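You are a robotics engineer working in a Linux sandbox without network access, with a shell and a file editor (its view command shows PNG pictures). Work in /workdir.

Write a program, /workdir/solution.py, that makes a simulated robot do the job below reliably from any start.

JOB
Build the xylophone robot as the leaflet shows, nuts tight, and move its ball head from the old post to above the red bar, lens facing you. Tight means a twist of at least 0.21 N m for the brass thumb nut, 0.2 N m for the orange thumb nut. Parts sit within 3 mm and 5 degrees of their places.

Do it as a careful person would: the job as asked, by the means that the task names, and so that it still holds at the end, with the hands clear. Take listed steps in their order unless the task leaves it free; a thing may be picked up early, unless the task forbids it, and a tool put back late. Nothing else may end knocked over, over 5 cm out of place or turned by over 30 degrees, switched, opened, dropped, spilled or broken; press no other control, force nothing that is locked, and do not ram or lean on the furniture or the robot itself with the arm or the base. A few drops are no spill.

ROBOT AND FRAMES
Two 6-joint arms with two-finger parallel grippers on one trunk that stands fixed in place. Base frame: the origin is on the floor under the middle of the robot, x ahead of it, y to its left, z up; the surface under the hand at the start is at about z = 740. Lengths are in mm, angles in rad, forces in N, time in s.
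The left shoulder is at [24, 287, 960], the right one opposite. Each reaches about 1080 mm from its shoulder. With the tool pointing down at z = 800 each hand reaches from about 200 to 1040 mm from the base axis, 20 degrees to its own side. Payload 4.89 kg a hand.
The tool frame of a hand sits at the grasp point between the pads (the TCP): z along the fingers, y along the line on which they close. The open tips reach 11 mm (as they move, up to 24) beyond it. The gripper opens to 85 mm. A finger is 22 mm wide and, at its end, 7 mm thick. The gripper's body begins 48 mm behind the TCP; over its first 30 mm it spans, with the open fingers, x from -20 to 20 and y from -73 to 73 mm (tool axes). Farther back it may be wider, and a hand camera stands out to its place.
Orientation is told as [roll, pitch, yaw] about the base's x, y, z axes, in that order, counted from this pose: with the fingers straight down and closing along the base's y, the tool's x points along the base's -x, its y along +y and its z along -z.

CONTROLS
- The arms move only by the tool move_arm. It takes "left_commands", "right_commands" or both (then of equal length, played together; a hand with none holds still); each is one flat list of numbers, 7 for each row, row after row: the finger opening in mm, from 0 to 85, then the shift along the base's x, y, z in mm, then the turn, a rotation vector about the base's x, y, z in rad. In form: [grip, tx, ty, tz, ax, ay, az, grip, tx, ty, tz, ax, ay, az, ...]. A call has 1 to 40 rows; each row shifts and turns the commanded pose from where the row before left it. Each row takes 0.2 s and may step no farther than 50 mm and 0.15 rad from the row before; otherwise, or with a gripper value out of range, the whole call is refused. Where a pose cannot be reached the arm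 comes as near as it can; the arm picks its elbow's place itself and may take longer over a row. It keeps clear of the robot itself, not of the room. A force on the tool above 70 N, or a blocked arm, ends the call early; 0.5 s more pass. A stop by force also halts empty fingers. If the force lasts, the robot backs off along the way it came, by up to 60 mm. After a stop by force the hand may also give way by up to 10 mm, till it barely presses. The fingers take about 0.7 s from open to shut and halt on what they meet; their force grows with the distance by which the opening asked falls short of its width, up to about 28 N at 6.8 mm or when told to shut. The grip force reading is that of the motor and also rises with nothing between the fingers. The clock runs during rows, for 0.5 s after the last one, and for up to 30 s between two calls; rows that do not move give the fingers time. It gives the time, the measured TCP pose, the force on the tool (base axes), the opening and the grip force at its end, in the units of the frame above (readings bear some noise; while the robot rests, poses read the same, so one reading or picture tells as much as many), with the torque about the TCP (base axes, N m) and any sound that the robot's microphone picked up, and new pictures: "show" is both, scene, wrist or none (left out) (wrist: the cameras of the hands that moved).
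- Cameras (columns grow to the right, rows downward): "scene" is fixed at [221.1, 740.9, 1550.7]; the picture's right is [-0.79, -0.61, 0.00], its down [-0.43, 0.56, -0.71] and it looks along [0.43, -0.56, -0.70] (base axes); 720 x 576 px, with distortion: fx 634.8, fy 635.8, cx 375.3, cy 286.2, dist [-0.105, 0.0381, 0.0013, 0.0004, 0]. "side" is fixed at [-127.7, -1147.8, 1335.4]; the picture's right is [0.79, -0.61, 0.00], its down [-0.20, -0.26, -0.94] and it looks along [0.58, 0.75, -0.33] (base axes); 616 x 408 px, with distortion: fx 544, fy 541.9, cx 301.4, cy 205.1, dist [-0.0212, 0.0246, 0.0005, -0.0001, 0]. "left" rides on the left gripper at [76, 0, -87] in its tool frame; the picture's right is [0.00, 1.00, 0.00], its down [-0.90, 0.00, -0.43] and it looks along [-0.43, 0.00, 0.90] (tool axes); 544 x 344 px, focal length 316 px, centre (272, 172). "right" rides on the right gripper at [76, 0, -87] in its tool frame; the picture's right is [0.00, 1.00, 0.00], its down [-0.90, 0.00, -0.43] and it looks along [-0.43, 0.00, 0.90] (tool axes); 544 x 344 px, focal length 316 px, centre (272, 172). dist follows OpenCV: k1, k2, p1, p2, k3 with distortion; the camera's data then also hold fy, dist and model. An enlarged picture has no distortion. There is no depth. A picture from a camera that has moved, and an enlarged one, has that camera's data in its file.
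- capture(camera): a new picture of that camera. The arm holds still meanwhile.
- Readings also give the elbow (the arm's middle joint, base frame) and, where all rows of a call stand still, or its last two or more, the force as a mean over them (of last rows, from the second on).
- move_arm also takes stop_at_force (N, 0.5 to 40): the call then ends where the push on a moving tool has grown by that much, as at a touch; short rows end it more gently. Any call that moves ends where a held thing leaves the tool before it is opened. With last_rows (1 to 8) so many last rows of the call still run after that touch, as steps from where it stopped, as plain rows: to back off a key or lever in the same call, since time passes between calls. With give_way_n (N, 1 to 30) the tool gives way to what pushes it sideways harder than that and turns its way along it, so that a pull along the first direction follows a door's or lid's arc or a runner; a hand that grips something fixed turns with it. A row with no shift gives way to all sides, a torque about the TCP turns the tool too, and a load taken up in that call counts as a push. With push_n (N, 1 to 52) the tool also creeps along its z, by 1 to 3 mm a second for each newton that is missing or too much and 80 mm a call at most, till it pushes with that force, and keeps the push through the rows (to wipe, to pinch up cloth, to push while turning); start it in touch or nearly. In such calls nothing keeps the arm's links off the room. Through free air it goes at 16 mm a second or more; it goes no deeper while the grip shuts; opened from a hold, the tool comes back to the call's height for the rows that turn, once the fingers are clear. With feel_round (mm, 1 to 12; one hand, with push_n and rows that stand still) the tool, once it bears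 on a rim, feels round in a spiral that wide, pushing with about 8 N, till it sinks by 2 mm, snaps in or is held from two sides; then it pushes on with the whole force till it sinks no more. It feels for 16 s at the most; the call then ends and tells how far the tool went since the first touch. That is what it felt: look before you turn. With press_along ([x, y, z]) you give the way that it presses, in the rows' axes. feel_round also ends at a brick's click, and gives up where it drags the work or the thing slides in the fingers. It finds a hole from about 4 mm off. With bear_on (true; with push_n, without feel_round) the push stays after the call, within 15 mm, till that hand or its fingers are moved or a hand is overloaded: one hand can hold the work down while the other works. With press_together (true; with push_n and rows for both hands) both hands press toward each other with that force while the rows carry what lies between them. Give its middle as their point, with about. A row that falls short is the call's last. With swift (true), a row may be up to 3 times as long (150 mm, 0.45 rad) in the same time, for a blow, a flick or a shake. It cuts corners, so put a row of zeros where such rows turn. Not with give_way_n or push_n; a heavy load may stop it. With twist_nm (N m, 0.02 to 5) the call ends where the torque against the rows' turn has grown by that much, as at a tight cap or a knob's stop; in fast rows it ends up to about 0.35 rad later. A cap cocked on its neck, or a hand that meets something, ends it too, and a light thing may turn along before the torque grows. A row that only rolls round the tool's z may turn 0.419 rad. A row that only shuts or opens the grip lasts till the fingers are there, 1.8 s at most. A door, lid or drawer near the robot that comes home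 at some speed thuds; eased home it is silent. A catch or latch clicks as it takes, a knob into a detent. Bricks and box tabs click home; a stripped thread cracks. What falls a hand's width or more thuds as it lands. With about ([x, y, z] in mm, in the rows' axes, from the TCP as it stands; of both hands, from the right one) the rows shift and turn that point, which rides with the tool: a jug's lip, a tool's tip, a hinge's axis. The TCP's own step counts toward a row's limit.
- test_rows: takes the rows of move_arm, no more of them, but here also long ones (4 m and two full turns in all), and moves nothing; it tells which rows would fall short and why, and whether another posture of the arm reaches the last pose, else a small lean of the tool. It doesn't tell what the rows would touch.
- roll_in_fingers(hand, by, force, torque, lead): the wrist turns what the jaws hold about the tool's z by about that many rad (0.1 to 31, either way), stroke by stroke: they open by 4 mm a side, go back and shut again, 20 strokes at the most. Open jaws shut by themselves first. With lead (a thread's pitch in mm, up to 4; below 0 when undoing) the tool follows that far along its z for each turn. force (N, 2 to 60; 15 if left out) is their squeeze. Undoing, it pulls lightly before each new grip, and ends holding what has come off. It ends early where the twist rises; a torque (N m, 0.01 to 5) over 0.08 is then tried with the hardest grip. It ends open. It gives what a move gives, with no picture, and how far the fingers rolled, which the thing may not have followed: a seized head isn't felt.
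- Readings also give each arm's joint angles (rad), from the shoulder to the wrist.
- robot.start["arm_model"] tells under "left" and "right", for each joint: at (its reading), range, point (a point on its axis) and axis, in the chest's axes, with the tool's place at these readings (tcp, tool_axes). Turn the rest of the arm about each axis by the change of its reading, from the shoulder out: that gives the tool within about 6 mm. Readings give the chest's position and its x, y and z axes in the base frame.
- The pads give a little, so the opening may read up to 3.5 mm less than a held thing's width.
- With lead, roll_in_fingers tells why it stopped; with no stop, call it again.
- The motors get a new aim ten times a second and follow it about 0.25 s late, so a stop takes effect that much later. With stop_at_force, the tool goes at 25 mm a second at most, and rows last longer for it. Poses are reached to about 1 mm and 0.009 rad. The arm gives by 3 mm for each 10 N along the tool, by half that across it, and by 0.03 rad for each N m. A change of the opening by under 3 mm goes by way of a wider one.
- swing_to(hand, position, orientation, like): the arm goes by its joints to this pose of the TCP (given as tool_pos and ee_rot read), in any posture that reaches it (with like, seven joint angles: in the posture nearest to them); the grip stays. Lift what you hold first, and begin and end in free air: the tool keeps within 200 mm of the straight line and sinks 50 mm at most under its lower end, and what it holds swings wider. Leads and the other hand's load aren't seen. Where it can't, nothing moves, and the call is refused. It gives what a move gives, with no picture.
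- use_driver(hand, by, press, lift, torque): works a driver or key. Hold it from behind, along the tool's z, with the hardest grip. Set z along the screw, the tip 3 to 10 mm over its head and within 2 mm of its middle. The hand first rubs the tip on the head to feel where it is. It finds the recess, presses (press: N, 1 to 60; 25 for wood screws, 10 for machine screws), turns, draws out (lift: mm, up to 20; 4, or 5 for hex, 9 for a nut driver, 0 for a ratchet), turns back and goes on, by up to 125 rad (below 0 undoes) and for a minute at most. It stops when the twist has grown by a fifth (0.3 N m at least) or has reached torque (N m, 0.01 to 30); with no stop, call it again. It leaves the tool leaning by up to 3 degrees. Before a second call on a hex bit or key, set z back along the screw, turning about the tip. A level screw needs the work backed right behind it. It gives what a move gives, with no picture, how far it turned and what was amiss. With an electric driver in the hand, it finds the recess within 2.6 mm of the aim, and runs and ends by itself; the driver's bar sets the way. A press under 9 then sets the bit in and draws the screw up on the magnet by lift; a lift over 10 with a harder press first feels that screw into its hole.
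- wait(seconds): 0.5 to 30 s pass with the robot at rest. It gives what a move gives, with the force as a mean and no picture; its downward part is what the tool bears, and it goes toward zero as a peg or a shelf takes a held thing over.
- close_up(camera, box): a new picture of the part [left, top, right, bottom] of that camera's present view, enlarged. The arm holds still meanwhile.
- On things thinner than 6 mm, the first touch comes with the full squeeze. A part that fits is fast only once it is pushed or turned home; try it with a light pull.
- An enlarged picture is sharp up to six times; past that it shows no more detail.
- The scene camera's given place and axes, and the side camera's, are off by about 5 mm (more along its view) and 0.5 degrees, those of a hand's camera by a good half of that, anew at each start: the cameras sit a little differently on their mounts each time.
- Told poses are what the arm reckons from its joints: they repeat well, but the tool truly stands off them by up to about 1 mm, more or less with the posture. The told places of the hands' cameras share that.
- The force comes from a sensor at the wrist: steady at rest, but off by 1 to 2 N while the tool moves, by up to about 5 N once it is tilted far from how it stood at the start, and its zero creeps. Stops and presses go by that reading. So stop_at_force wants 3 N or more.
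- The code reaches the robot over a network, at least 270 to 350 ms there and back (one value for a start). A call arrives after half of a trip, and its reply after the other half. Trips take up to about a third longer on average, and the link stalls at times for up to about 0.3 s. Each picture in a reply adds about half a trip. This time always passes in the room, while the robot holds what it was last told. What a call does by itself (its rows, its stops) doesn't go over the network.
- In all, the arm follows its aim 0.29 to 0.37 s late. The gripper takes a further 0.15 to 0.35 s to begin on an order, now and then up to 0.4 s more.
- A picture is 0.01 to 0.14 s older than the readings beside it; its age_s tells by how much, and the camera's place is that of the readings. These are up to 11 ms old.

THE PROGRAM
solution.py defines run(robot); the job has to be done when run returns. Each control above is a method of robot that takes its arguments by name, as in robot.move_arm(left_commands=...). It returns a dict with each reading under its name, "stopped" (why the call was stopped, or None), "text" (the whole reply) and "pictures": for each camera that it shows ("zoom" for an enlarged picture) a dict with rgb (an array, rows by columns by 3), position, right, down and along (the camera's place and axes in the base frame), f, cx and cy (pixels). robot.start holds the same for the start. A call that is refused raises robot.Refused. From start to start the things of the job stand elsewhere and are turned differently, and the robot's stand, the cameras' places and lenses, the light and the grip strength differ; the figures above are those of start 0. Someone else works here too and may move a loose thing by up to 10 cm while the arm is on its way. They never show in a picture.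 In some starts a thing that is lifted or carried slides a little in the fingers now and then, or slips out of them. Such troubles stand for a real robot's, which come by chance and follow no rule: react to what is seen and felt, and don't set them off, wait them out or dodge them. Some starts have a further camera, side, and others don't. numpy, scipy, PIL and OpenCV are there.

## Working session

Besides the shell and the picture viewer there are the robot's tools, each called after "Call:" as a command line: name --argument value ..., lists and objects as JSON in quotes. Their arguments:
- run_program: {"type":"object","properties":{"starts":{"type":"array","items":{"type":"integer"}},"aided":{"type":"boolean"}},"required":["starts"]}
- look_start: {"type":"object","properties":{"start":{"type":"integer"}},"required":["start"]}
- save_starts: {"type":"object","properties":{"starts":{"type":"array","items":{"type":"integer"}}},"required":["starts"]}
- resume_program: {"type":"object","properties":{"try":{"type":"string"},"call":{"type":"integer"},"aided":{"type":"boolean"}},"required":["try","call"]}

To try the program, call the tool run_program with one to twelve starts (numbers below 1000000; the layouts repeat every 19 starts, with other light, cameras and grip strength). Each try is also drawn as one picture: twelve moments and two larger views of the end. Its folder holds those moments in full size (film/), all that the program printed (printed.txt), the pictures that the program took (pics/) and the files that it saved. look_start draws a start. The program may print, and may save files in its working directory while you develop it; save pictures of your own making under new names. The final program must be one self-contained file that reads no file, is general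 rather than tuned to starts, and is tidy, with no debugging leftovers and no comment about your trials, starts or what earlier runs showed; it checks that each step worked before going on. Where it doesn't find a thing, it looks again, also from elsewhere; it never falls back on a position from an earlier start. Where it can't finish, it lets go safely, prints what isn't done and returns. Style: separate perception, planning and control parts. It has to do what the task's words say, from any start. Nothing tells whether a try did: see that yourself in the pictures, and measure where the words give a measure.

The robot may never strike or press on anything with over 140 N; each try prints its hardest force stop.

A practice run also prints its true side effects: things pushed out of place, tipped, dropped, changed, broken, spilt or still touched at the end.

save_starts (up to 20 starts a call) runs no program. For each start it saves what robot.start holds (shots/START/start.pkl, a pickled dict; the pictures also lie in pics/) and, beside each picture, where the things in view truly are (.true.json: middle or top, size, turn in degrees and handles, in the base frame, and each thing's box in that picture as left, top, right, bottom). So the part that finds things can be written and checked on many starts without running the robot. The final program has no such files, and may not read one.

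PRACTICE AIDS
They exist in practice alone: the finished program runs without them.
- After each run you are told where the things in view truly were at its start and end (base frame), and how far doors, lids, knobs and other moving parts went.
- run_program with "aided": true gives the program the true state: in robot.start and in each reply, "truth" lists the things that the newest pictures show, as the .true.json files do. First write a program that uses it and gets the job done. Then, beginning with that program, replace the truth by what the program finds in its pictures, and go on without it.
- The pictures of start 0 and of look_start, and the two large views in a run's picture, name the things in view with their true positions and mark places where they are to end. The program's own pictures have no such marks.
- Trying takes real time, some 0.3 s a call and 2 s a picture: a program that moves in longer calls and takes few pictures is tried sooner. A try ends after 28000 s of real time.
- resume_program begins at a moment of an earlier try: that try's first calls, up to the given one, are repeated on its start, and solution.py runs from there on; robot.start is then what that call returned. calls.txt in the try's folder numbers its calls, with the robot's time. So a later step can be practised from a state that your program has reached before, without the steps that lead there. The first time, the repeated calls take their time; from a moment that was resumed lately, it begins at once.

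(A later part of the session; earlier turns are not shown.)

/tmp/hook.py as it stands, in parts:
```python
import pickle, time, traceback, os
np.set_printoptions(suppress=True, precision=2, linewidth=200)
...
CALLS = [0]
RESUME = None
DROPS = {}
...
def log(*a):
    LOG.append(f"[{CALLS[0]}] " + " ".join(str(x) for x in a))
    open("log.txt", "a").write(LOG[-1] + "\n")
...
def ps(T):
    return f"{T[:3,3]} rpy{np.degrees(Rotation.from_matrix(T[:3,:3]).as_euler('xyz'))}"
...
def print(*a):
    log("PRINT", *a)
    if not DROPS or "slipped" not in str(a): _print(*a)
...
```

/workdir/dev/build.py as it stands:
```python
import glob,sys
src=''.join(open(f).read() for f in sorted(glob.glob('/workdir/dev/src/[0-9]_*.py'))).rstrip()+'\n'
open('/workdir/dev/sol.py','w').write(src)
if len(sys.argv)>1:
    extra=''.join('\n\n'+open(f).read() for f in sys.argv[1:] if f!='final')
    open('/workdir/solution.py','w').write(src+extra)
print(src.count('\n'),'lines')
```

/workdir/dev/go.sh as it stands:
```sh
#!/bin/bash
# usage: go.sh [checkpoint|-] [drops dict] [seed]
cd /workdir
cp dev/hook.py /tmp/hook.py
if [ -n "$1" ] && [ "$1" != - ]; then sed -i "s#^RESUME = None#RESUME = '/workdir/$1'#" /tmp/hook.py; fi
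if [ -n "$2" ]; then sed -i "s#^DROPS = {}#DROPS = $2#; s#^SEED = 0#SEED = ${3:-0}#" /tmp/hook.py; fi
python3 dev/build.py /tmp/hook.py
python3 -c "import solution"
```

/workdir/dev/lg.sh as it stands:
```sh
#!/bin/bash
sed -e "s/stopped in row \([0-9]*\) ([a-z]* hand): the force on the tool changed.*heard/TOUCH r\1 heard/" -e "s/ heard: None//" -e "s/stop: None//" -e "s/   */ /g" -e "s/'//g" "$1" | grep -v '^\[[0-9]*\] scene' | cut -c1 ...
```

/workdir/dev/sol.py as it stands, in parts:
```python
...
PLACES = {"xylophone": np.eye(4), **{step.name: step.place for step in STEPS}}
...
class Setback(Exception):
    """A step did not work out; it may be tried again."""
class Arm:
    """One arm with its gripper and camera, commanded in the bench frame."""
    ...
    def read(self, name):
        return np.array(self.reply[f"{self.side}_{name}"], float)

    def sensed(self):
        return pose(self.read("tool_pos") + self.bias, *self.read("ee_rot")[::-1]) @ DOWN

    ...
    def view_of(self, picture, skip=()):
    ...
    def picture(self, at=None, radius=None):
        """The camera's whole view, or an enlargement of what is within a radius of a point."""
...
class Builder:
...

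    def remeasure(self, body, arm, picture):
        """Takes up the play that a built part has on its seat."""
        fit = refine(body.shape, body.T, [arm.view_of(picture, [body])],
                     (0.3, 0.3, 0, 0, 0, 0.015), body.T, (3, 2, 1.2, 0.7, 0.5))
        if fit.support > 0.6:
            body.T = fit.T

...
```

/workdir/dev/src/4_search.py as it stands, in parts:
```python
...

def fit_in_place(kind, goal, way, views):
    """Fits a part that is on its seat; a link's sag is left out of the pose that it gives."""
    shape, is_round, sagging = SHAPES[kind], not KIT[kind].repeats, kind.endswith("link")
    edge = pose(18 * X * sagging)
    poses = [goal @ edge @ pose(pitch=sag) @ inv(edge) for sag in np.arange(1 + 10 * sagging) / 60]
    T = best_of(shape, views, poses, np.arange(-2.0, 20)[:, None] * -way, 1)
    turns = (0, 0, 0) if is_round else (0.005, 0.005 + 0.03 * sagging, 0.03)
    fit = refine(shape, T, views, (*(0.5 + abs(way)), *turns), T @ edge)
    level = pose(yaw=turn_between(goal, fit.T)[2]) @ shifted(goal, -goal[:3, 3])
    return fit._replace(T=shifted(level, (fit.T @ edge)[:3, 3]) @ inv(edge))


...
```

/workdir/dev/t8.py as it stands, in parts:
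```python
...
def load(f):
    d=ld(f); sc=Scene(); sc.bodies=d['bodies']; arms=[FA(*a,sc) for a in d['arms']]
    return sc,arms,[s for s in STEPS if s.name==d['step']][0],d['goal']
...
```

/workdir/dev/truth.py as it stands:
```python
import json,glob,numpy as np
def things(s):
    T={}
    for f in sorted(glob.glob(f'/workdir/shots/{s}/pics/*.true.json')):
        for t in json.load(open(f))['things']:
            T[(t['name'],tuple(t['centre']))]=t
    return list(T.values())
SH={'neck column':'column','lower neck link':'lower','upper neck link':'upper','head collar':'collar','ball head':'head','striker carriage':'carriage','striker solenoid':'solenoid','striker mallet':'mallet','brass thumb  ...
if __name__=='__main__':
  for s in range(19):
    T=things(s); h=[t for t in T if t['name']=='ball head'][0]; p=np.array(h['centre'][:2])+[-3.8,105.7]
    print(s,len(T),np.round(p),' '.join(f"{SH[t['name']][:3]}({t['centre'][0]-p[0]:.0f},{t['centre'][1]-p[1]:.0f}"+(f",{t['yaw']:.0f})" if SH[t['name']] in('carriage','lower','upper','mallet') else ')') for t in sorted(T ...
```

```bash
cd /workdir; dev/go.sh; rm -rf runs/013_* runs/014_* runs/016_*/pics runs/020_*/pics runs/021_*/pics 2>/dev/null; cat dev/data.py | head -20
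```

```text
2029 lines
import sys,pickle,glob,time; sys.path.insert(0,'/workdir/dev')
from t1 import *
from truth import things
KN={'neck column':'column','lower neck link':'lower link','upper neck link':'upper link','head collar':'collar','ball head':'head','striker carriage':'carriage','striker solenoid':'solenoid','striker mallet':'mallet','brass thumb nut':'brass nut','orange thumb nut':'orange nut'}
def true_bodies(s):
    T=things(s%19); h=[t for t in T if t['name']=='ball head'][0]; p=np.array(h['centre'][:2])+[-3.9,105.6]; B=[]
    for t in T:
        k=KN[t['name']]; c=np.r_[t['centre'][:2]-p,0]; y=np.radians(t['yaw'])
        if k=='head': continue
        B.append(Body(k,pose(c,y+PI/2) if k=='carriage' else pose(c,y)@pose((-LINK/2,0,0)) if 'link' in k else pose(c,y+PI/2)@pose((62.65,0,17)) if k=='mallet' else pose(c)))
    M=[b for b in B if b.kind=='mallet']; B.append(Body('rack',M[1].T@pose((-53.5,0,-17))))
    return B
def views(d,fixed,tags=('survey',)):
    data,cal,_=pickle.load(open(d+'/data.pkl','rb')); V=[]
    for x in data:
        if x['tag'] not in tags: continue
        F,M=cal[x['side']=='right']; told=inv(F)@told_pose(x['pic']); tool=told@inv(CAMERA_MOUNT)
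        V.append(View(x['pic'],told@M,tool,[(fingers(x['w']),tool)]+[(b.shape,b.T) for b in fixed]))
    return V
DIRS=[(int(d.split('start')[1]),d) for d in sorted(f[:-9] for f in glob.glob('/workdir/runs/*/data.pkl'))]
```

Call:
run_program --starts '[38,41,44,47,49,51,54,59,62,64]'

```text
start 38: the program ran to its end; ended at 1094 s after 387 calls; force stops 0; side effects: none; picture: runs/027_start38/film.png
truly, at the start (base frame, mm): neck column middle [796.0, -100.0, 767.0], turned 95.0 degrees; lower neck link middle [724.0, -340.0, 758.0], turned -100.0 degrees; upper neck link middle [468.0, -219.0, 758.0], turned 35.0 degrees; head collar middle [854.0, -477.0, 746.0], turned -106.0 degrees; ball head middle [740.0, -221.0, 832.0], turned 180.0 degrees; striker carriage middle [885.0, 444.0, 755.0], turned 137.0 degrees; striker solenoid middle [791.0, 103.0, 760.0], turned 140.0 degrees; striker mallet middle [647.0, 215.0, 757.0], turned -92.0 degrees; striker carriage middle [367.0, 315.0, 755.0], turned 115.0 degrees; striker solenoid middle [760.0, 174.0, 760.0], turned -57.0 degrees; striker mallet middle [649.0, 277.0, 757.0], turned -92.0 degrees; striker carriage middle [678.0, 403.0, 755.0], turned -73.0 degrees; striker solenoid middle [749.0, 269.0, 760.0], turned 153.0 degrees; striker mallet middle [652.0, 339.0, 757.0], turned -92.0 degrees; brass thumb nut middle [627.0, -420.0, 747.0], turned -157.0 degrees; orange thumb nut middle [699.0, -509.0, 747.0], turned -49.0 degrees
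truly, at the end (base frame, mm): neck column middle [736.0, -116.0, 807.0], turned 110.0 degrees; lower neck link middle [706.0, -146.0, 853.0], turned -136.0 degrees; upper neck link middle [646.0, -145.0, 865.0], turned 134.0 degrees; head collar middle [617.0, -114.0, 865.0], turned -120.0 degrees; ball head middle [615.0, -114.0, 897.0], turned -90.0 degrees; striker carriage middle [739.0, 49.0, 795.0], turned -90.0 degrees; striker solenoid middle [755.0, 49.0, 815.0], turned 127.0 degrees; striker mallet middle [676.0, -17.0, 801.0], turned -91.0 degrees; striker carriage middle [739.0, 115.0, 795.0], turned -90.0 degrees; striker solenoid middle [756.0, 116.0, 815.0], turned 99.0 degrees; striker mallet middle [676.0, 116.0, 801.0], turned -91.0 degrees; striker carriage middle [739.0, -17.0, 795.0], turned -89.0 degrees; striker solenoid middle [755.0, -17.0, 815.0], turned 58.0 degrees; striker mallet middle [676.0, 50.0, 801.0], turned -91.0 degrees; brass thumb nut middle [736.0, -116.0, 854.0], turned 145.0 degrees; orange thumb nut middle [675.0, -175.0, 866.0], turned -81.0 degrees
the solenoid slipped out of the fingers
the xylophone robot is built

start 41: the program ran to its end; ended at 1021 s after 373 calls; force stops 0; side effects: none; picture: runs/027_start41/film.png
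truly, at the start (base frame, mm): neck column middle [943.0, -438.0, 767.0], turned 147.0 degrees; lower neck link middle [399.0, -143.0, 758.0], turned -57.0 degrees; upper neck link middle [669.0, -522.0, 758.0], turned -83.0 degrees; head collar middle [815.0, -183.0, 746.0], turned 88.0 degrees; ball head middle [740.0, -221.0, 832.0], turned 180.0 degrees; striker carriage middle [602.0, 410.0, 755.0], turned 136.0 degrees; striker solenoid middle [812.0, -47.0, 760.0], turned -76.0 degrees; striker mallet middle [576.0, 190.0, 757.0], turned -99.0 degrees; striker carriage middle [686.0, 436.0, 755.0], turned -160.0 degrees; striker solenoid middle [839.0, 400.0, 760.0], turned 141.0 degrees; striker mallet middle [587.0, 251.0, 757.0], turned -99.0 degrees; striker carriage middle [872.0, 264.0, 755.0], turned 129.0 degrees; striker solenoid middle [724.0, 262.0, 760.0], turned -105.0 degrees; striker mallet middle [597.0, 313.0, 757.0], turned -99.0 degrees; brass thumb nut middle [577.0, -530.0, 747.0], turned 37.0 degrees; orange thumb nut middle [846.0, -336.0, 747.0], turned -77.0 degrees
truly, at the end (base frame, mm): neck column middle [736.0, -116.0, 807.0], turned 163.0 degrees; lower neck link middle [706.0, -146.0, 853.0], turned -135.0 degrees; upper neck link middle [646.0, -146.0, 865.0], turned 134.0 degrees; head collar middle [617.0, -116.0, 865.0], turned -121.0 degrees; ball head middle [616.0, -115.0, 897.0], turned -90.0 degrees; striker carriage middle [739.0, 49.0, 795.0], turned -90.0 degrees; striker solenoid middle [755.0, 49.0, 815.0], turned -71.0 degrees; striker mallet middle [676.0, 115.0, 801.0], turned -91.0 degrees; striker carriage middle [739.0, -17.0, 795.0], turned -90.0 degrees; striker solenoid middle [755.0, 115.0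, 815.0], turned 139.0 degrees; striker mallet middle [676.0, -17.0, 801.0], turned -91.0 degrees; striker carriage middle [739.0, 114.0, 795.0], turned -90.0 degrees; striker solenoid middle [755.0, -17.0, 815.0], turned -114.0 degrees; striker mallet middle [676.0, 49.0, 801.0], turned -91.0 degrees; brass thumb nut middle [736.0, -116.0, 854.0], turned 26.0 degrees; orange thumb nut middle [676.0, -176.0, 866.0], turned -40.0 degrees
the lower link is not as it was seen
the xylophone robot is built

start 44: the program ran to its end; ended at 977 s after 344 calls; force stops 0; side effects: none; picture: runs/027_start44/film.png
truly, at the start (base frame, mm): neck column middle [841.0, 46.0, 767.0], turned 29.0 degrees; lower neck link middle [867.0, -192.0, 758.0], turned -175.0 degrees; upper neck link middle [549.0, -254.0, 758.0], turned 99.0 degrees; head collar middle [946.0, -381.0, 746.0], turned -169.0 degrees; ball head middle [790.0, -71.0, 832.0], turned 180.0 degrees; striker carriage middle [466.0, 207.0, 755.0], turned -70.0 degrees; striker solenoid middle [556.0, 274.0, 760.0], turned 23.0 degrees; striker mallet middle [656.0, 343.0, 757.0], turned -92.0 degrees; striker carriage middle [764.0, 388.0, 755.0], turned -9.0 degrees; striker solenoid middle [947.0, 447.0, 760.0], turned 167.0 degrees; striker mallet middle [658.0, 405.0, 757.0], turned -92.0 degrees; striker carriage middle [471.0, 410.0, 755.0], turned 95.0 degrees; striker solenoid middle [460.0, 334.0, 760.0], turned -151.0 degrees; striker mallet middle [661.0, 467.0, 757.0], turned -92.0 degrees; brass thumb nut middle [666.0, -157.0, 747.0], turned 167.0 degrees; orange thumb nut middle [731.0, -365.0, 747.0], turned -112.0 degrees
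truly, at the end (base frame, mm): neck column middle [786.0, 34.0, 807.0], turned 15.0 degrees; lower neck link middle [756.0, 4.0, 853.0], turned -136.0 degrees; upper neck link middle [696.0, 5.0, 865.0], turned 134.0 degrees; head collar middle [667.0, 37.0, 865.0], turned 175.0 degrees; ball head middle [666.0, 36.0, 897.0], turned -90.0 degrees; striker carriage middle [789.0, 198.0, 795.0], turned -90.0 degrees; striker solenoid middle [805.0, 133.0, 815.0], turned 1.0 degrees; striker mallet middle [726.0, 132.0, 801.0], turned -90.0 degrees; striker carriage middle [789.0, 133.0, 795.0], turned -90.0 degrees; striker solenoid middle [805.0, 199.0, 815.0], turned 172.0 degrees; striker mallet middle [726.0, 265.0, 801.0], turned -90.0 degrees; striker carriage middle [789.0, 265.0, 795.0], turned -90.0 degrees; striker solenoid middle [806.0, 265.0, 815.0], turned -161.0 degrees; striker mallet middle [726.0, 198.0, 801.0], turned -91.0 degrees; brass thumb nut middle [786.0, 34.0, 854.0], turned 109.0 degrees; orange thumb nut middle [725.0, -25.0, 866.0], turned -76.0 degrees
the xylophone robot is built

start 47: the program ran to its end; ended at 1136 s after 377 calls; force stops 0; side effects: none; picture: runs/027_start47/film.png
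truly, at the start (base frame, mm): neck column middle [627.0, -405.0, 767.0], turned -9.0 degrees; lower neck link middle [808.0, -296.0, 758.0], turned 79.0 degrees; upper neck link middle [705.0, -331.0, 758.0], turned -89.0 degrees; head collar middle [868.0, -183.0, 746.0], turned -36.0 degrees; ball head middle [790.0, -171.0, 832.0], turned 180.0 degrees; striker carriage middle [812.0, 271.0, 755.0], turned 9.0 degrees; striker solenoid middle [869.0, 46.0, 760.0], turned 115.0 degrees; striker mallet middle [637.0, 278.0, 757.0], turned -109.0 degrees; striker carriage middle [1014.0, 371.0, 755.0], turned 108.0 degrees; striker solenoid middle [779.0, 396.0, 760.0], turned 79.0 degrees; striker mallet middle [658.0, 336.0, 757.0], turned -109.0 degrees; striker carriage middle [494.0, 143.0, 755.0], turned -129.0 degrees; striker solenoid middle [775.0, 359.0, 760.0], turned -99.0 degrees; striker mallet middle [678.0, 395.0, 757.0], turned -109.0 degrees; brass thumb nut middle [848.0, -392.0, 747.0], turned -33.0 degrees; orange thumb nut middle [871.0, -314.0, 747.0], turned -31.0 degrees
truly, at the end (base frame, mm): neck column middle [786.0, -66.0, 807.0], turned 6.0 degrees; lower neck link middle [756.0, -96.0, 853.0], turned -135.0 degrees; upper neck link middle [696.0, -96.0, 865.0], turned 134.0 degrees; head collar middle [666.0, -65.0, 865.0], turned -52.0 degrees; ball head middle [665.0, -65.0, 897.0], turned -90.0 degrees; striker carriage middle [789.0, 99.0, 795.0], turned -90.0 degrees; striker solenoid middle [805.0, 165.0, 815.0], turned 124.0 degrees; striker mallet middle [726.0, 34.0, 801.0], turned -91.0 degrees; striker carriage middle [789.0, 165.0, 795.0], turned -90.0 degrees; striker solenoid middle [806.0, 99.0, 815.0], turned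 79.0 degrees; striker mallet middle [726.0, 100.0, 801.0], turned -91.0 degrees; striker carriage middle [789.0, 33.0, 795.0], turned -90.0 degrees; striker solenoid middle [806.0, 33.0, 815.0], turned -54.0 degrees; striker mallet middle [726.0, 165.0, 801.0], turned -91.0 degrees; brass thumb nut middle [786.0, -66.0, 854.0], turned -90.0 degrees; orange thumb nut middle [726.0, -126.0, 866.0], turned 8.0 degrees
the upper link slipped out of the fingers
the upper link slipped out of the fingers
the xylophone robot is built

start 49: the program ran to its end; ended at 956 s after 348 calls; force stops 0; side effects: none; picture: runs/027_start49/film.png
truly, at the start (base frame, mm): neck column middle [815.0, -142.0, 767.0], turned 77.0 degrees; lower neck link middle [801.0, -562.0, 758.0], turned -54.0 degrees; upper neck link middle [709.0, -423.0, 758.0], turned -48.0 degrees; head collar middle [839.0, -277.0, 746.0], turned -168.0 degrees; ball head middle [740.0, -221.0, 832.0], turned 180.0 degrees; striker carriage middle [791.0, 425.0, 755.0], turned -150.0 degrees; striker solenoid middle [805.0, 94.0, 760.0], turned -178.0 degrees; striker mallet middle [654.0, 217.0, 757.0], turned -91.0 degrees; striker carriage middle [784.0, 181.0, 755.0], turned 0.0 degrees; striker solenoid middle [725.0, 397.0, 760.0], turned 20.0 degrees; striker mallet middle [655.0, 279.0, 757.0], turned -91.0 degrees; striker carriage middle [584.0, 417.0, 755.0], turned 168.0 degrees; striker solenoid middle [523.0, 286.0, 760.0], turned 101.0 degrees; striker mallet middle [656.0, 341.0, 757.0], turned -91.0 degrees; brass thumb nut middle [738.0, -312.0, 747.0], turned 109.0 degrees; orange thumb nut middle [617.0, -555.0, 747.0], turned 59.0 degrees
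truly, at the end (base frame, mm): neck column middle [736.0, -117.0, 807.0], turned 82.0 degrees; lower neck link middle [706.0, -146.0, 853.0], turned -136.0 degrees; upper neck link middle [646.0, -145.0, 865.0], turned 134.0 degrees; head collar middle [617.0, -113.0, 865.0], turned -166.0 degrees; ball head middle [616.0, -114.0, 897.0], turned -90.0 degrees; striker carriage middle [739.0, 49.0, 795.0], turned -90.0 degrees; striker solenoid middle [755.0, -17.0, 815.0], turned 170.0 degrees; striker mallet middle [676.0, -17.0, 801.0], turned -90.0 degrees; striker carriage middle [739.0, 115.0, 795.0], turned -90.0 degrees; striker solenoid middle [756.0, 49.0, 815.0], turned 18.0 degrees; striker mallet middle [676.0, 115.0, 801.0], turned -91.0 degrees; striker carriage middle [739.0, -17.0, 795.0], turned -90.0 degrees; striker solenoid middle [756.0, 115.0, 815.0], turned 87.0 degrees; striker mallet middle [676.0, 49.0, 801.0], turned -91.0 degrees; brass thumb nut middle [736.0, -116.0, 854.0], turned 53.0 degrees; orange thumb nut middle [675.0, -175.0, 866.0], turned 81.0 degrees
the xylophone robot is built

start 51: the program ran to its end; ended at 987 s after 336 calls; force stops 0; side effects: none; picture: runs/027_start51/film.png
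truly, at the start (base frame, mm): neck column middle [586.0, -244.0, 767.0], turned -117.0 degrees; lower neck link middle [511.0, -255.0, 758.0], turned -110.0 degrees; upper neck link middle [715.0, -362.0, 758.0], turned -24.0 degrees; head collar middle [727.0, -463.0, 746.0], turned -48.0 degrees; ball head middle [740.0, -121.0, 832.0], turned 180.0 degrees; striker carriage middle [981.0, 434.0, 755.0], turned -153.0 degrees; striker solenoid middle [732.0, 387.0, 760.0], turned -125.0 degrees; striker mallet middle [602.0, 326.0, 757.0], turned -92.0 degrees; striker carriage middle [366.0, 213.0, 755.0], turned 75.0 degrees; striker solenoid middle [481.0, 271.0, 760.0], turned 151.0 degrees; striker mallet middle [604.0, 388.0, 757.0], turned -92.0 degrees; striker carriage middle [737.0, 443.0, 755.0], turned 62.0 degrees; striker solenoid middle [656.0, 584.0, 760.0], turned 29.0 degrees; striker mallet middle [606.0, 450.0, 757.0], turned -92.0 degrees; brass thumb nut middle [765.0, -211.0, 747.0], turned 45.0 degrees; orange thumb nut middle [884.0, -215.0, 747.0], turned 71.0 degrees
truly, at the end (base frame, mm): neck column middle [736.0, -16.0, 807.0], turned -98.0 degrees; lower neck link middle [706.0, -46.0, 853.0], turned -136.0 degrees; upper neck link middle [646.0, -45.0, 865.0], turned 134.0 degrees; head collar middle [617.0, -15.0, 865.0], turned -62.0 degrees; ball head middle [616.0, -15.0, 897.0], turned -90.0 degrees; striker carriage middle [739.0, 215.0, 795.0], turned -90.0 degrees; striker solenoid middle [756.0, 83.0, 815.0], turned -149.0 degrees; striker mallet middle [676.0, 84.0, 801.0], turned -91.0 degrees; striker carriage middle [739.0, 149.0, 795.0], turned -90.0 degrees; striker solenoid middle [755.0, 215.0, 815.0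], turned 167.0 degrees; striker mallet middle [676.0, 214.0, 801.0], turned -91.0 degrees; striker carriage middle [739.0, 83.0, 795.0], turned -90.0 degrees; striker solenoid middle [755.0, 149.0, 815.0], turned 31.0 degrees; striker mallet middle [676.0, 149.0, 801.0], turned -91.0 degrees; brass thumb nut middle [736.0, -16.0, 854.0], turned -33.0 degrees; orange thumb nut middle [676.0, -76.0, 866.0], turned 105.0 degrees
the xylophone robot is built

start 54: the program ran to its end; ended at 998 s after 336 calls; force stops 0; side effects: none; picture: runs/027_start54/film.png
truly, at the start (base frame, mm): neck column middle [966.0, -305.0, 767.0], turned 17.0 degrees; lower neck link middle [721.0, -219.0, 758.0], turned 20.0 degrees; upper neck link middle [524.0, -129.0, 758.0], turned -101.0 degrees; head collar middle [578.0, -354.0, 746.0], turned -136.0 degrees; ball head middle [740.0, -121.0, 832.0], turned 180.0 degrees; striker carriage middle [796.0, 392.0, 755.0], turned -119.0 degrees; striker solenoid middle [533.0, 83.0, 760.0], turned -61.0 degrees; striker mallet middle [637.0, 312.0, 757.0], turned -71.0 degrees; striker carriage middle [430.0, 406.0, 755.0], turned 64.0 degrees; striker solenoid middle [710.0, 557.0, 760.0], turned -6.0 degrees; striker mallet middle [616.0, 371.0, 757.0], turned -71.0 degrees; striker carriage middle [607.0, 517.0, 755.0], turned -48.0 degrees; striker solenoid middle [798.0, 107.0, 760.0], turned -38.0 degrees; striker mallet middle [596.0, 429.0, 757.0], turned -71.0 degrees; brass thumb nut middle [779.0, -326.0, 747.0], turned 94.0 degrees; orange thumb nut middle [406.0, -225.0, 747.0], turned 94.0 degrees
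truly, at the end (base frame, mm): neck column middle [736.0, -16.0, 807.0], turned 38.0 degrees; lower neck link middle [706.0, -46.0, 853.0], turned -136.0 degrees; upper neck link middle [646.0, -45.0, 865.0], turned 134.0 degrees; head collar middle [616.0, -14.0, 865.0], turned -120.0 degrees; ball head middle [615.0, -14.0, 897.0], turned -90.0 degrees; striker carriage middle [739.0, 149.0, 795.0], turned -91.0 degrees; striker solenoid middle [755.0, 149.0, 815.0], turned -63.0 degrees; striker mallet middle [676.0, 83.0, 801.0], turned -90.0 degrees; striker carriage middle [739.0, 215.0, 795.0], turned -90.0 degrees; striker solenoid middle [755.0, 215.0, 815.0], turned 9.0 degrees; striker mallet middle [676.0, 215.0, 801.0], turned -90.0 degrees; striker carriage middle [739.0, 83.0, 795.0], turned -90.0 degrees; striker solenoid middle [755.0, 83.0, 815.0], turned -55.0 degrees; striker mallet middle [676.0, 149.0, 801.0], turned -91.0 degrees; brass thumb nut middle [736.0, -16.0, 854.0], turned 37.0 degrees; orange thumb nut middle [675.0, -75.0, 866.0], turned 56.0 degrees
the xylophone robot is built

start 59: the program ran to its end; ended at 1066 s after 372 calls; force stops 0; side effects: none; picture: runs/027_start59/film.png
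truly, at the start (base frame, mm): neck column middle [519.0, -222.0, 767.0], turned 153.0 degrees; lower neck link middle [482.0, 127.0, 758.0], turned 116.0 degrees; upper neck link middle [728.0, -388.0, 758.0], turned -159.0 degrees; head collar middle [925.0, -315.0, 746.0], turned 100.0 degrees; ball head middle [740.0, -71.0, 832.0], turned 180.0 degrees; striker carriage middle [867.0, 565.0, 755.0], turned 21.0 degrees; striker solenoid middle [681.0, 488.0, 760.0], turned -55.0 degrees; striker mallet middle [549.0, 373.0, 757.0], turned -109.0 degrees; striker carriage middle [744.0, 534.0, 755.0], turned -99.0 degrees; striker solenoid middle [803.0, 103.0, 760.0], turned 82.0 degrees; striker mallet middle [569.0, 432.0, 757.0], turned -109.0 degrees; striker carriage middle [452.0, 489.0, 755.0], turned 85.0 degrees; striker solenoid middle [779.0, 410.0, 760.0], turned 50.0 degrees; striker mallet middle [589.0, 490.0, 757.0], turned -109.0 degrees; brass thumb nut middle [751.0, -163.0, 747.0], turned 48.0 degrees; orange thumb nut middle [475.0, 0.0, 747.0], turned -177.0 degrees
truly, at the end (base frame, mm): neck column middle [736.0, 34.0, 807.0], turned 172.0 degrees; lower neck link middle [706.0, 4.0, 853.0], turned -136.0 degrees; upper neck link middle [646.0, 5.0, 865.0], turned 134.0 degrees; head collar middle [617.0, 35.0, 865.0], turned 117.0 degrees; ball head middle [616.0, 35.0, 897.0], turned -90.0 degrees; striker carriage middle [739.0, 199.0, 795.0], turned -91.0 degrees; striker solenoid middle [756.0, 265.0, 815.0], turned -55.0 degrees; striker mallet middle [676.0, 265.0, 801.0], turned -91.0 degrees; striker carriage middle [739.0, 133.0, 795.0], turned -90.0 degrees; striker solenoid middle [755.0, 199.0, 815.0], turned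 90.0 degrees; striker mallet middle [676.0, 133.0, 801.0], turned -91.0 degrees; striker carriage middle [739.0, 265.0, 795.0], turned -90.0 degrees; striker solenoid middle [755.0, 133.0, 815.0], turned 30.0 degrees; striker mallet middle [676.0, 200.0, 801.0], turned -91.0 degrees; brass thumb nut middle [736.0, 34.0, 854.0], turned -49.0 degrees; orange thumb nut middle [676.0, -26.0, 866.0], turned 148.0 degrees
the fingers did not close on the brass nut
the xylophone robot is built

start 62: the program ran to its end; ended at 1094 s after 397 calls; force stops 0; side effects: none; picture: runs/027_start62/film.png
truly, at the start (base frame, mm): neck column middle [844.0, 43.0, 767.0], turned -79.0 degrees; lower neck link middle [767.0, -231.0, 758.0], turned -38.0 degrees; upper neck link middle [780.0, -375.0, 758.0], turned -132.0 degrees; head collar middle [674.0, -321.0, 746.0], turned -109.0 degrees; ball head middle [790.0, -121.0, 832.0], turned 180.0 degrees; striker carriage middle [921.0, 318.0, 755.0], turned 85.0 degrees; striker solenoid middle [506.0, 58.0, 760.0], turned -30.0 degrees; striker mallet middle [611.0, 301.0, 757.0], turned -97.0 degrees; striker carriage middle [909.0, 408.0, 755.0], turned -96.0 degrees; striker solenoid middle [590.0, 223.0, 760.0], turned -14.0 degrees; striker mallet middle [619.0, 363.0, 757.0], turned -97.0 degrees; striker carriage middle [756.0, 533.0, 755.0], turned -21.0 degrees; striker solenoid middle [763.0, 288.0, 760.0], turned -151.0 degrees; striker mallet middle [626.0, 424.0, 757.0], turned -97.0 degrees; brass thumb nut middle [855.0, -158.0, 747.0], turned 106.0 degrees; orange thumb nut middle [621.0, -354.0, 747.0], turned 164.0 degrees
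truly, at the end (base frame, mm): neck column middle [786.0, -17.0, 807.0], turned -93.0 degrees; lower neck link middle [756.0, -46.0, 853.0], turned -136.0 degrees; upper neck link middle [696.0, -45.0, 865.0], turned 134.0 degrees; head collar middle [667.0, -14.0, 865.0], turned -79.0 degrees; ball head middle [665.0, -14.0, 897.0], turned -90.0 degrees; striker carriage middle [789.0, 215.0, 795.0], turned -90.0 degrees; striker solenoid middle [805.0, 214.0, 815.0], turned -31.0 degrees; striker mallet middle [726.0, 83.0, 801.0], turned -91.0 degrees; striker carriage middle [789.0, 83.0, 795.0], turned -90.0 degrees; striker solenoid middle [805.0, 149.0, 815.0], turned -2.0 degrees; striker mallet middle [726.0, 215.0, 801.0], turned -90.0 degrees; striker carriage middle [789.0, 149.0, 795.0], turned -90.0 degrees; striker solenoid middle [805.0, 83.0, 815.0], turned -123.0 degrees; striker mallet middle [726.0, 149.0, 801.0], turned -91.0 degrees; brass thumb nut middle [786.0, -16.0, 854.0], turned -35.0 degrees; orange thumb nut middle [725.0, -75.0, 866.0], turned -169.0 degrees
the fingers did not close on the carriage
the xylophone robot is built

start 64: the program ran to its end; ended at 1093 s after 361 calls; force stops 0; side effects: none; picture: runs/027_start64/film.png
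truly, at the start (base frame, mm): neck column middle [735.0, -435.0, 767.0], turned -78.0 degrees; lower neck link middle [406.0, -51.0, 758.0], turned 168.0 degrees; upper neck link middle [573.0, -317.0, 758.0], turned 88.0 degrees; head collar middle [704.0, -222.0, 746.0], turned 161.0 degrees; ball head middle [740.0, -171.0, 832.0], turned 180.0 degrees; striker carriage middle [486.0, 461.0, 755.0], turned -140.0 degrees; striker solenoid middle [409.0, 67.0, 760.0], turned -83.0 degrees; striker mallet middle [526.0, 262.0, 757.0], turned -85.0 degrees; striker carriage middle [761.0, 358.0, 755.0], turned -67.0 degrees; striker solenoid middle [751.0, 303.0, 760.0], turned 81.0 degrees; striker mallet middle [520.0, 324.0, 757.0], turned -85.0 degrees; striker carriage middle [379.0, 241.0, 755.0], turned -25.0 degrees; striker solenoid middle [799.0, 71.0, 760.0], turned -153.0 degrees; striker mallet middle [514.0, 385.0, 757.0], turned -85.0 degrees; brass thumb nut middle [843.0, -204.0, 747.0], turned 84.0 degrees; orange thumb nut middle [374.0, -114.0, 747.0], turned 145.0 degrees
truly, at the end (base frame, mm): neck column middle [736.0, -67.0, 807.0], turned -63.0 degrees; lower neck link middle [706.0, -96.0, 853.0], turned -135.0 degrees; upper neck link middle [646.0, -96.0, 865.0], turned 134.0 degrees; head collar middle [617.0, -66.0, 865.0], turned 85.0 degrees; ball head middle [616.0, -66.0, 897.0], turned -90.0 degrees; striker carriage middle [739.0, 99.0, 795.0], turned -90.0 degrees; striker solenoid middle [756.0, 32.0, 815.0], turned -66.0 degrees; striker mallet middle [676.0, 32.0, 801.0], turned -91.0 degrees; striker carriage middle [739.0, 32.0, 795.0], turned -90.0 degrees; striker solenoid middle [756.0, 99.0, 815.0], turned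 70.0 degrees; striker mallet middle [676.0, 99.0, 801.0], turned -91.0 degrees; striker carriage middle [739.0, 165.0, 795.0], turned -90.0 degrees; striker solenoid middle [756.0, 165.0, 815.0], turned -151.0 degrees; striker mallet middle [676.0, 165.0, 801.0], turned -91.0 degrees; brass thumb nut middle [736.0, -66.0, 854.0], turned 22.0 degrees; orange thumb nut middle [676.0, -126.0, 866.0], turned 109.0 degrees
the upper link slipped out of the fingers
the xylophone robot is built
```

```bash
cd /workdir; for s in 38 41 44 47 49 51 54 59 62 64; do echo "== $s"; dev/lg.sh runs/027_start$s/log.txt 200 | grep -E 'fit_in_place (lower|upper|collar|head)|remeasure (lower|upper)' | sed -E 's/sup [0-9.]+ seen [0-9]+ d//; s/^\[[0-9]+\]//; s/fit_in_place/P/; s/remeasure/R/; s/ link//; s/rpy\[ ?-?0\. -?0\. /yaw[/' | tr '\n' ';' ; echo; done
```

```text
== 38
 P lower  [-0.6 0.31 -0.08] yaw[-0.03]; R lower [-0.66 0.51 0. ] yaw[-0.39]; P upper  [0.35 0.4 0.95] yaw[-0.7]; R lower [-0.75 0.59 0. ] yaw[-0.49]; R upper [ 0.02 -0.44 0. ] yaw[-1.21]; P collar  [-0.31 0.44 1.66] yaw[-0.]; P collar  [0.07 0.74 0.55] yaw[-0.]; R upper [-0.15 -0.3 0. ] yaw[-1.55]; P head  [0.25 0.06 0.64] yaw[-0.2];
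== 41
 P lower  [ 0.15 0.07 -0.22] yaw[0.22]; R lower [0.07 0.35 0. ] yaw[-0.08]; P upper  [-0.21 -0.44 0.15] yaw[-0.37]; R lower [-0.62 0.51 0. ] yaw[-0.15]; R upper [-0.63 -0.5 0. ] yaw[-0.82]; P collar  [-0.01 0.74 2.2 ] yaw[-0.]; P collar  [-0.3 0.36 0.97] yaw[-0.]; R upper [-0.74 -0.46 0. ] yaw[-0.95]; P head  [-0.2 0.05 1.19] yaw[-0.19];
== 44
 P lower  [-0.61 0.13 0.18] yaw[-0.04]; R lower [-0.53 0.29 0. ] yaw[-0.46]; P upper  [-0.01 0.21 -0.19] yaw[-0.9]; R lower [-0.8 0.34 0. ] yaw[-0.39]; R upper [-0.09 -0.35 -0. ] yaw[-1.32]; P collar  [-0.35 0.55 1.97] yaw[-0.]; P collar  [0.25 1.01 0.34] yaw[-0.]; R upper [-0.18 -0.2 -0. ] yaw[-1.74]; P head  [-0.03 -0.13 0.96] yaw[0.08];
== 47
 P lower  [-0.61 0.12 -0.12] yaw[-0.05]; R lower [-0.57 0.43 0. ] yaw[-0.3]; P upper  [-0.2 0.14 0. ] yaw[-0.3]; R lower [-0.69 0.46 0. ] yaw[-0.13]; R upper [-0.5 -0.46 0. ] yaw[-0.72]; P collar  [-0.78 -0.17 1.74] yaw[-0.]; P collar  [-0.41 0.09 0.83] yaw[-0.]; R upper [-0.64 -0.32 0. ] yaw[-0.86]; P head  [ 0.28 -0.44 0.9 ] yaw[0.37];
== 49
 P lower  [-0.42 0.16 1.02] yaw[-0.13]; R lower [-0.47 0.47 0. ] yaw[-0.67]; P upper  [ 0.04 -0.15 0.41] yaw[-0.81]; R lower [-0.73 0.58 0. ] yaw[-0.85]; R upper [ 0.26 -0.57 0. ] yaw[-1.34]; P collar  [-0.66 0.42 2.32] yaw[0.]; P collar  [-0.23 0.61 1.17] yaw[0.]; R upper [ 0.08 -0.3 0. ] yaw[-1.57]; P head  [-0.19 -0.13 1.69] yaw[0.23]; P head  [-0.31 -0.19 1.63] yaw[0.15];
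== 51
 P lower  [-0.55 0.37 -0.38] yaw[0.03]; R lower [-0.57 0.38 0. ] yaw[-0.41]; P upper  [-0.28 -0.09 -0.12] yaw[-0.49]; R lower [-0.81 0.44 0. ] yaw[-0.31]; R upper [-0.09 -0.61 0. ] yaw[-0.91]; P collar  [ 0.12 -0.14 1.99] yaw[-0.]; P collar  [0.56 0.17 0.86] yaw[-0.]; R upper [-0.25 -0.4 0. ] yaw[-1.17]; P head  [ 0.13 -0.2 1.05] yaw[-0.18];
== 54
 P lower  [-0.52 0.5 0.12] yaw[-0.07]; R lower [-0.54 0.61 0. ] yaw[-0.74]; P upper  [0.08 0.05 0.18] yaw[-0.84]; R lower [-0.51 0.48 0. ] yaw[-0.82]; R upper [ 0.12 -0.85 0. ] yaw[-1.49]; P collar  [-0.42 0.02 1.4 ] yaw[0.]; R upper [-0.06 -0.65 0. ] yaw[-1.79]; P head  [0.34 0.36 0.95] yaw[0.42];
== 59
 P lower  [-0.28 0.53 0.82] yaw[-0.15]; R lower [-0.34 0.5 0. ] yaw[-0.6]; P upper  [-0.22 0.09 0.31] yaw[-0.66]; R lower [-0.38 0.6 0. ] yaw[-0.52]; R upper [-0.12 -0.39 0. ] yaw[-1.]; P collar  [ 0.05 -0.46 2.1 ] yaw[0.]; P collar  [ 0.63 -0.4 0.91] yaw[0.]; R upper [-0.12 -0.39 0. ] yaw[-1.]; P head  [-0.18 0.02 1.6 ] yaw[0.26]; P head  [-0.15 0.02 1.48] yaw[0.15];
== 62
 P lower  [0.04 0.44 1.3 ] yaw[0.]; R lower [-0.01 0.45 0. ] yaw[-0.69]; P upper  [ 0.03 -0.55 0.48] yaw[-0.77]; R lower [-0.01 0.45 0. ] yaw[-0.69]; R upper [ 0.08 -0.59 -0. ] yaw[-1.35]; P collar  [0.52 0.37 1.39] yaw[0.]; P collar  [1.1 0.28 0.26] yaw[0.]; R upper [-0.2 -0.46 -0. ] yaw[-1.86]; P head  [0.15 0.2 0.26] yaw[-0.14];
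== 64
 P lower  [-0.5 0.42 -0.22] yaw[-0.04]; R lower [-0.48 0.31 0. ] yaw[-0.17]; P upper  [-0.17 -0.26 0.13] yaw[-0.25]; R lower [-0.48 0.49 0. ] yaw[-0.14]; R upper [-0.66 -0.62 0. ] yaw[-0.6]; P collar  [ 0.16 -0.16 1.91] yaw[-0.]; P collar  [0.12 0.49 0.72] yaw[-0.]; R upper [-0.58 -0.49 0. ] yaw[-0.82]; P head  [0.14 0.16 1.18] yaw[0.03];
```

```bash
cd /workdir; ls shots/0 shots/0/pics | head -12 | tr '\n' ' '; python3 -c "
import json,glob
f=sorted(glob.glob('shots/0/pics/*.true.json'))[0]; d=json.load(open(f)); print(str(d)[:900])"; echo; dev/lg.sh runs/027_start44/log.txt 230 | sed -n '/STEP lower link/,$p' | grep -E 'STEP|roll_in|ROLL|inserted|push_n' | cut -c1-230; ls runs/027_start44/ck_*| tr '\n' ' '
```

```text
shots/0: pics start.pkl  shots/0/pics: 000_left.json 000_left.png 000_left.true.json 000_right.json 000_right.png 000_right.true.json 000_scene.json {'time_s': 0.0, 'things': [{'name': 'neck column', 'centre': [796.0, -100.0, 767.0], 'size': [32.0, 32.0, 55.0], 'yaw': 95.0, 'tilt': 0, 'foot_top_z': [740.0, 795.0], 'box': [104, 228, 125, 244]}, {'name': 'lower neck link', 'centre': [724.0, -340.0, 758.0], 'size': [115.0, 28.0, 36.0], 'yaw': -100.0, 'tilt': 0, 'foot_top_z': [740.0, 776.0], 'box': [0, 187, 13, 206]}, {'name': 'upper neck link', 'centre': [468.0, -219.0, 758.0], 'size': [115.0, 28.0, 37.0], 'yaw': 35.0, 'tilt': 0, 'foot_top_z': [740.0, 777.0], 'box': [0, 20, 32, 65]}, {'name': 'head collar', 'centre': [854.0, -477.0, 746.0], 'size': [28.0, 28.0, 12.0], 'yaw': -106.0, 'tilt': 0, 'foot_top_z': [740.0, 752.0]}, {'name': 'ball head', 'centre': [740.0, -221.0, 832.0], 'size': [56.0, 58.0, 52.0], 'yaw': 180.0, 'tilt': 0, 'foot_top_z': [806.0, 857.0], 'box': [0, 211, 37, 251]}, {'name': 'striker carriage', 'centre': [885.0, 444

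[227] STEP lower link cpu 56 t 430.4
[240] inserted True off [-0.24 0.54 0.3 ] rpy[-0.07 0.11 0.03] F [0.2 1.1 0.9]
[244] STEP brass nut cpu 58 t 465.4
[256] move_arm right {push_n: 9, give_way_n: 1.5} t 491.9 pos [784.9, 33.0, 882.3] F [-0.4, -0.8, 9.6] w 29.2 
[258] inserted True off [0.74 0.34 7.4 ] rpy[ 0.17 -0.13 -0.31] F [ 0.1 -0.3 4.9]
[259] roll_in_fingers right {hand: right, by: 31, lead: 1.25, torque: 0.3} t 560.0 pos [785.8, 33.1, 880.7] F [0.7, 0.7, -0.2] w 44.0 
[259] ROLL [-0.12, 0.14, 0.0] {time: 560.0, fingers rolled: 18.151, strokes: 7}
[260] roll_in_fingers right {hand: right, by: 31, lead: 1.25, torque: 0.3} t 623.8 pos [786.2, 33.0, 878.2] F [0.3, 0.8, 0.3] w 42.0 
[260] ROLL [-0.1, 0.05, 0.01] {time: 623.8, fingers rolled: 15.708, strokes: 6}
[261] roll_in_fingers right {hand: right, by: 31, lead: 1.25, torque: 0.3} t 661.0 pos [785.9, 33.0, 878.1] F [0.4, 0.3, 0.4] w 42.0 stop: the twist at the wrist rose to the torque asked for
[261] ROLL [-0.06, 0.06, 0.02] {time: 661.0, fingers rolled: 4.189, strokes: 4}
[264] STEP upper link cpu 63 t 662.8
[276] move_arm right {push_n: 9, give_way_n: 1.5} t 690.5 pos [721.5, -22.7, 874.7] F [0.4, 0.8, 7.4] w 28.0 
[277] move_arm right {push_n: 9, give_way_n: 1.5} t 693.1 pos [721.3, -22.6, 874.7] F [1.4, 0.6, 7.5] w 28.0 
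[279] inserted True off [ 0.53 -0.11 -0.23] rpy[-0.1 0.04 -0.37] F [0.4 0.4 4.2]
[283] STEP orange nut cpu 65 t 699.1
[295] move_arm right {push_n: 9, give_way_n: 1.5} t 724.5 pos [724.6, -26.0, 892.8] F [-0.9, -0.8, 7.8] w 24.0 
[297] inserted True off [-0.36 0.12 6.45] rpy[-0.01 0.26 0.02] F [0. 0.1 4.4]
[298] roll_in_fingers right {hand: right, by: 31, lead: 1, torque: 0.3} t 793.4 pos [725.0, -26.0, 891.9] F [0.6, -0.3, -0.1] w 37.2 
[298] ROLL [0.05, 0.12, 0.01] {time: 793.4, fingers rolled: 18.326, strokes: 7}
[299] roll_in_fingers right {hand: right, by: 31, lead: 1, torque: 0.3} t 857.6 pos [725.2, -25.7, 890.5] F [1.7, 0.8, 0.0] w 37.2 
[299] ROLL [-0.09, 0.29, 0.05] {time: 857.6, fingers rolled: 15.708, strokes: 6}
[300] roll_in_fingers right {hand: right, by: 31, lead: 1, torque: 0.3} t 895.1 pos [725.1, -25.9, 889.6] F [1.0, 0.6, -0.5] w 37.2 stop: the twist at the wrist rose to the torque asked for
[300] ROLL [-0.06, 0.17, 0.04] {time: 895.1, fingers rolled: 4.206, strokes: 4}
[303] STEP collar cpu 67 t 896.9
[315] move_arm right {push_n: 9, give_way_n: 1.5} t 924.9 pos [666.4, 35.8, 887.2] F [-1.1, -1.1, 8.2] w 26.0 
[317] inserted True off [0.28 0.68 1.12] rpy[ 0.25 -0.08 0.18] F [ 0.1 -0.9 4.3]
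[325] STEP head cpu 70 t 935.5
[337] move_arm right {push_n: 9, give_way_n: 1.5} t 965.5 pos [667.2, 35.7, 900.0] F [-0.3, 0.5, 7.0] w 55.6 
[339] inserted True off [-0.28 -0.32 1.09] rpy[-0.04 -0.01 0.19] F [0.4 0.9 3.4]
runs/027_start44/ck_110.pkl runs/027_start44/ck_126.pkl runs/027_start44/ck_148.pkl runs/027_start44/ck_167.pkl runs/027_start44/ck_186.pkl runs/027_start44/ck_205.pkl runs/027_start44/ck_227.pkl runs/027_start44/ck_244.pkl runs/027_start44/ck_264.pkl runs/027_start44/ck_283.pkl runs/027_start44/ck_303.pkl runs/027_start44/ck_325.pkl runs/027_start44/ck_46.pkl runs/027_start44/ck_62.pkl runs/027_start44/ck_78.pkl runs/027_start44/ck_94.pkl 
```

```bash
cd /workdir; cat > /tmp/exp1.py <<'E'
def roll(self, sense, thread, **options):
    link = [b for b in self.scene.bodies if b.kind.endswith("link") and b.fixed]
    def look(tag):
        p = self.picture()
        for b in link:
            f = fit_in_place0(b.kind, PLACES[b.kind], -Z, [self.view_of(p, [b])])
            log("MEAS", tag, b.kind, f"sup {f.support:.2f} seen {f.seen}", ps(inv(PLACES[b.kind]) @ f.T), "yaw of tool", round(float(self.read("ee_rot")[2]), 2))
    look("start")
    for torque, by in [(0.04, 10)] * 6 + [(0.1, 31), (0.2, 31), (0.3, 31)]:
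        if torque == 0.04 and self.reply["stopped"] and "twist" in self.reply["stopped"]: continue
        self.reply = self.robot.roll_in_fingers(hand=self.side, by=by, lead=thread.pitch, torque=torque)
        r = self.reply; look(f"{torque} rolled {r['fingers rolled']} {r['stopped']}"); self.reply = r
    self.aim = self.sensed()
    return str(self.reply["stopped"])
Arm.roll = roll
_do0 = Builder.do
def do(b, st):
    if st.name == "head": raise Setback("enough")
    _do0(b, st)
Builder.do = do
E
cp dev/hook.py /tmp/hook.py; sed -i "s#^RESUME = None#RESUME = '/workdir/runs/027_start44/ck_244.pkl'#; s#^import pickle, time, traceback, os#import pickle, time, traceback, os\nfit_in_place0 = fit_in_place#" /tmp/hook.py; python3 dev/build.py /tmp/hook.py /tmp/exp1.py; python3 -c "import solution"
```

```text
2029 lines
```

Call:
resume_program --try "027_start44" --call 244

```text
start 44: the program ran to its end; ended at 1072 s after 102 calls; force stops 0; side effects: none; picture: runs/028_start44/film.png
truly, at the start (base frame, mm): neck column middle [841.0, 46.0, 767.0], turned 29.0 degrees; lower neck link middle [867.0, -192.0, 758.0], turned -175.0 degrees; upper neck link middle [549.0, -254.0, 758.0], turned 99.0 degrees; head collar middle [946.0, -381.0, 746.0], turned -169.0 degrees; ball head middle [790.0, -71.0, 832.0], turned 180.0 degrees; striker carriage middle [466.0, 207.0, 755.0], turned -70.0 degrees; striker solenoid middle [556.0, 274.0, 760.0], turned 23.0 degrees; striker mallet middle [656.0, 343.0, 757.0], turned -92.0 degrees; striker carriage middle [764.0, 388.0, 755.0], turned -9.0 degrees; striker solenoid middle [947.0, 447.0, 760.0], turned 167.0 degrees; striker mallet middle [658.0, 405.0, 757.0], turned -92.0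 degrees; striker carriage middle [471.0, 410.0, 755.0], turned 95.0 degrees; striker solenoid middle [460.0, 334.0, 760.0], turned -151.0 degrees; striker mallet middle [661.0, 467.0, 757.0], turned -92.0 degrees; brass thumb nut middle [666.0, -157.0, 747.0], turned 167.0 degrees; orange thumb nut middle [731.0, -365.0, 747.0], turned -112.0 degrees
truly, at the end (base frame, mm): neck column middle [786.0, 34.0, 807.0], turned 15.0 degrees; lower neck link middle [756.0, 4.0, 853.0], turned -136.0 degrees; upper neck link middle [696.0, 5.0, 865.0], turned 134.0 degrees; head collar middle [667.0, 36.0, 865.0], turned -153.0 degrees; ball head middle [790.0, -71.0, 832.0], turned 180.0 degrees; striker carriage middle [789.0, 198.0, 795.0], turned -90.0 degrees; striker solenoid middle [805.0, 133.0, 815.0], turned 1.0 degrees; striker mallet middle [726.0, 132.0, 801.0], turned -90.0 degrees; striker carriage middle [789.0, 133.0, 795.0], turned -90.0 degrees; striker solenoid middle [805.0, 199.0, 815.0], turned 172.0 degrees; striker mallet middle [726.0, 265.0, 801.0], turned -90.0 degrees; striker carriage middle [789.0, 265.0, 795.0], turned -90.0 degrees; striker solenoid middle [806.0, 265.0, 815.0], turned -161.0 degrees; striker mallet middle [726.0, 198.0, 801.0], turned -91.0 degrees; brass thumb nut middle [786.0, 34.0, 854.0], turned 118.0 degrees; orange thumb nut middle [725.0, -25.0, 866.0], turned -74.0 degrees
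enough
not done: head
```

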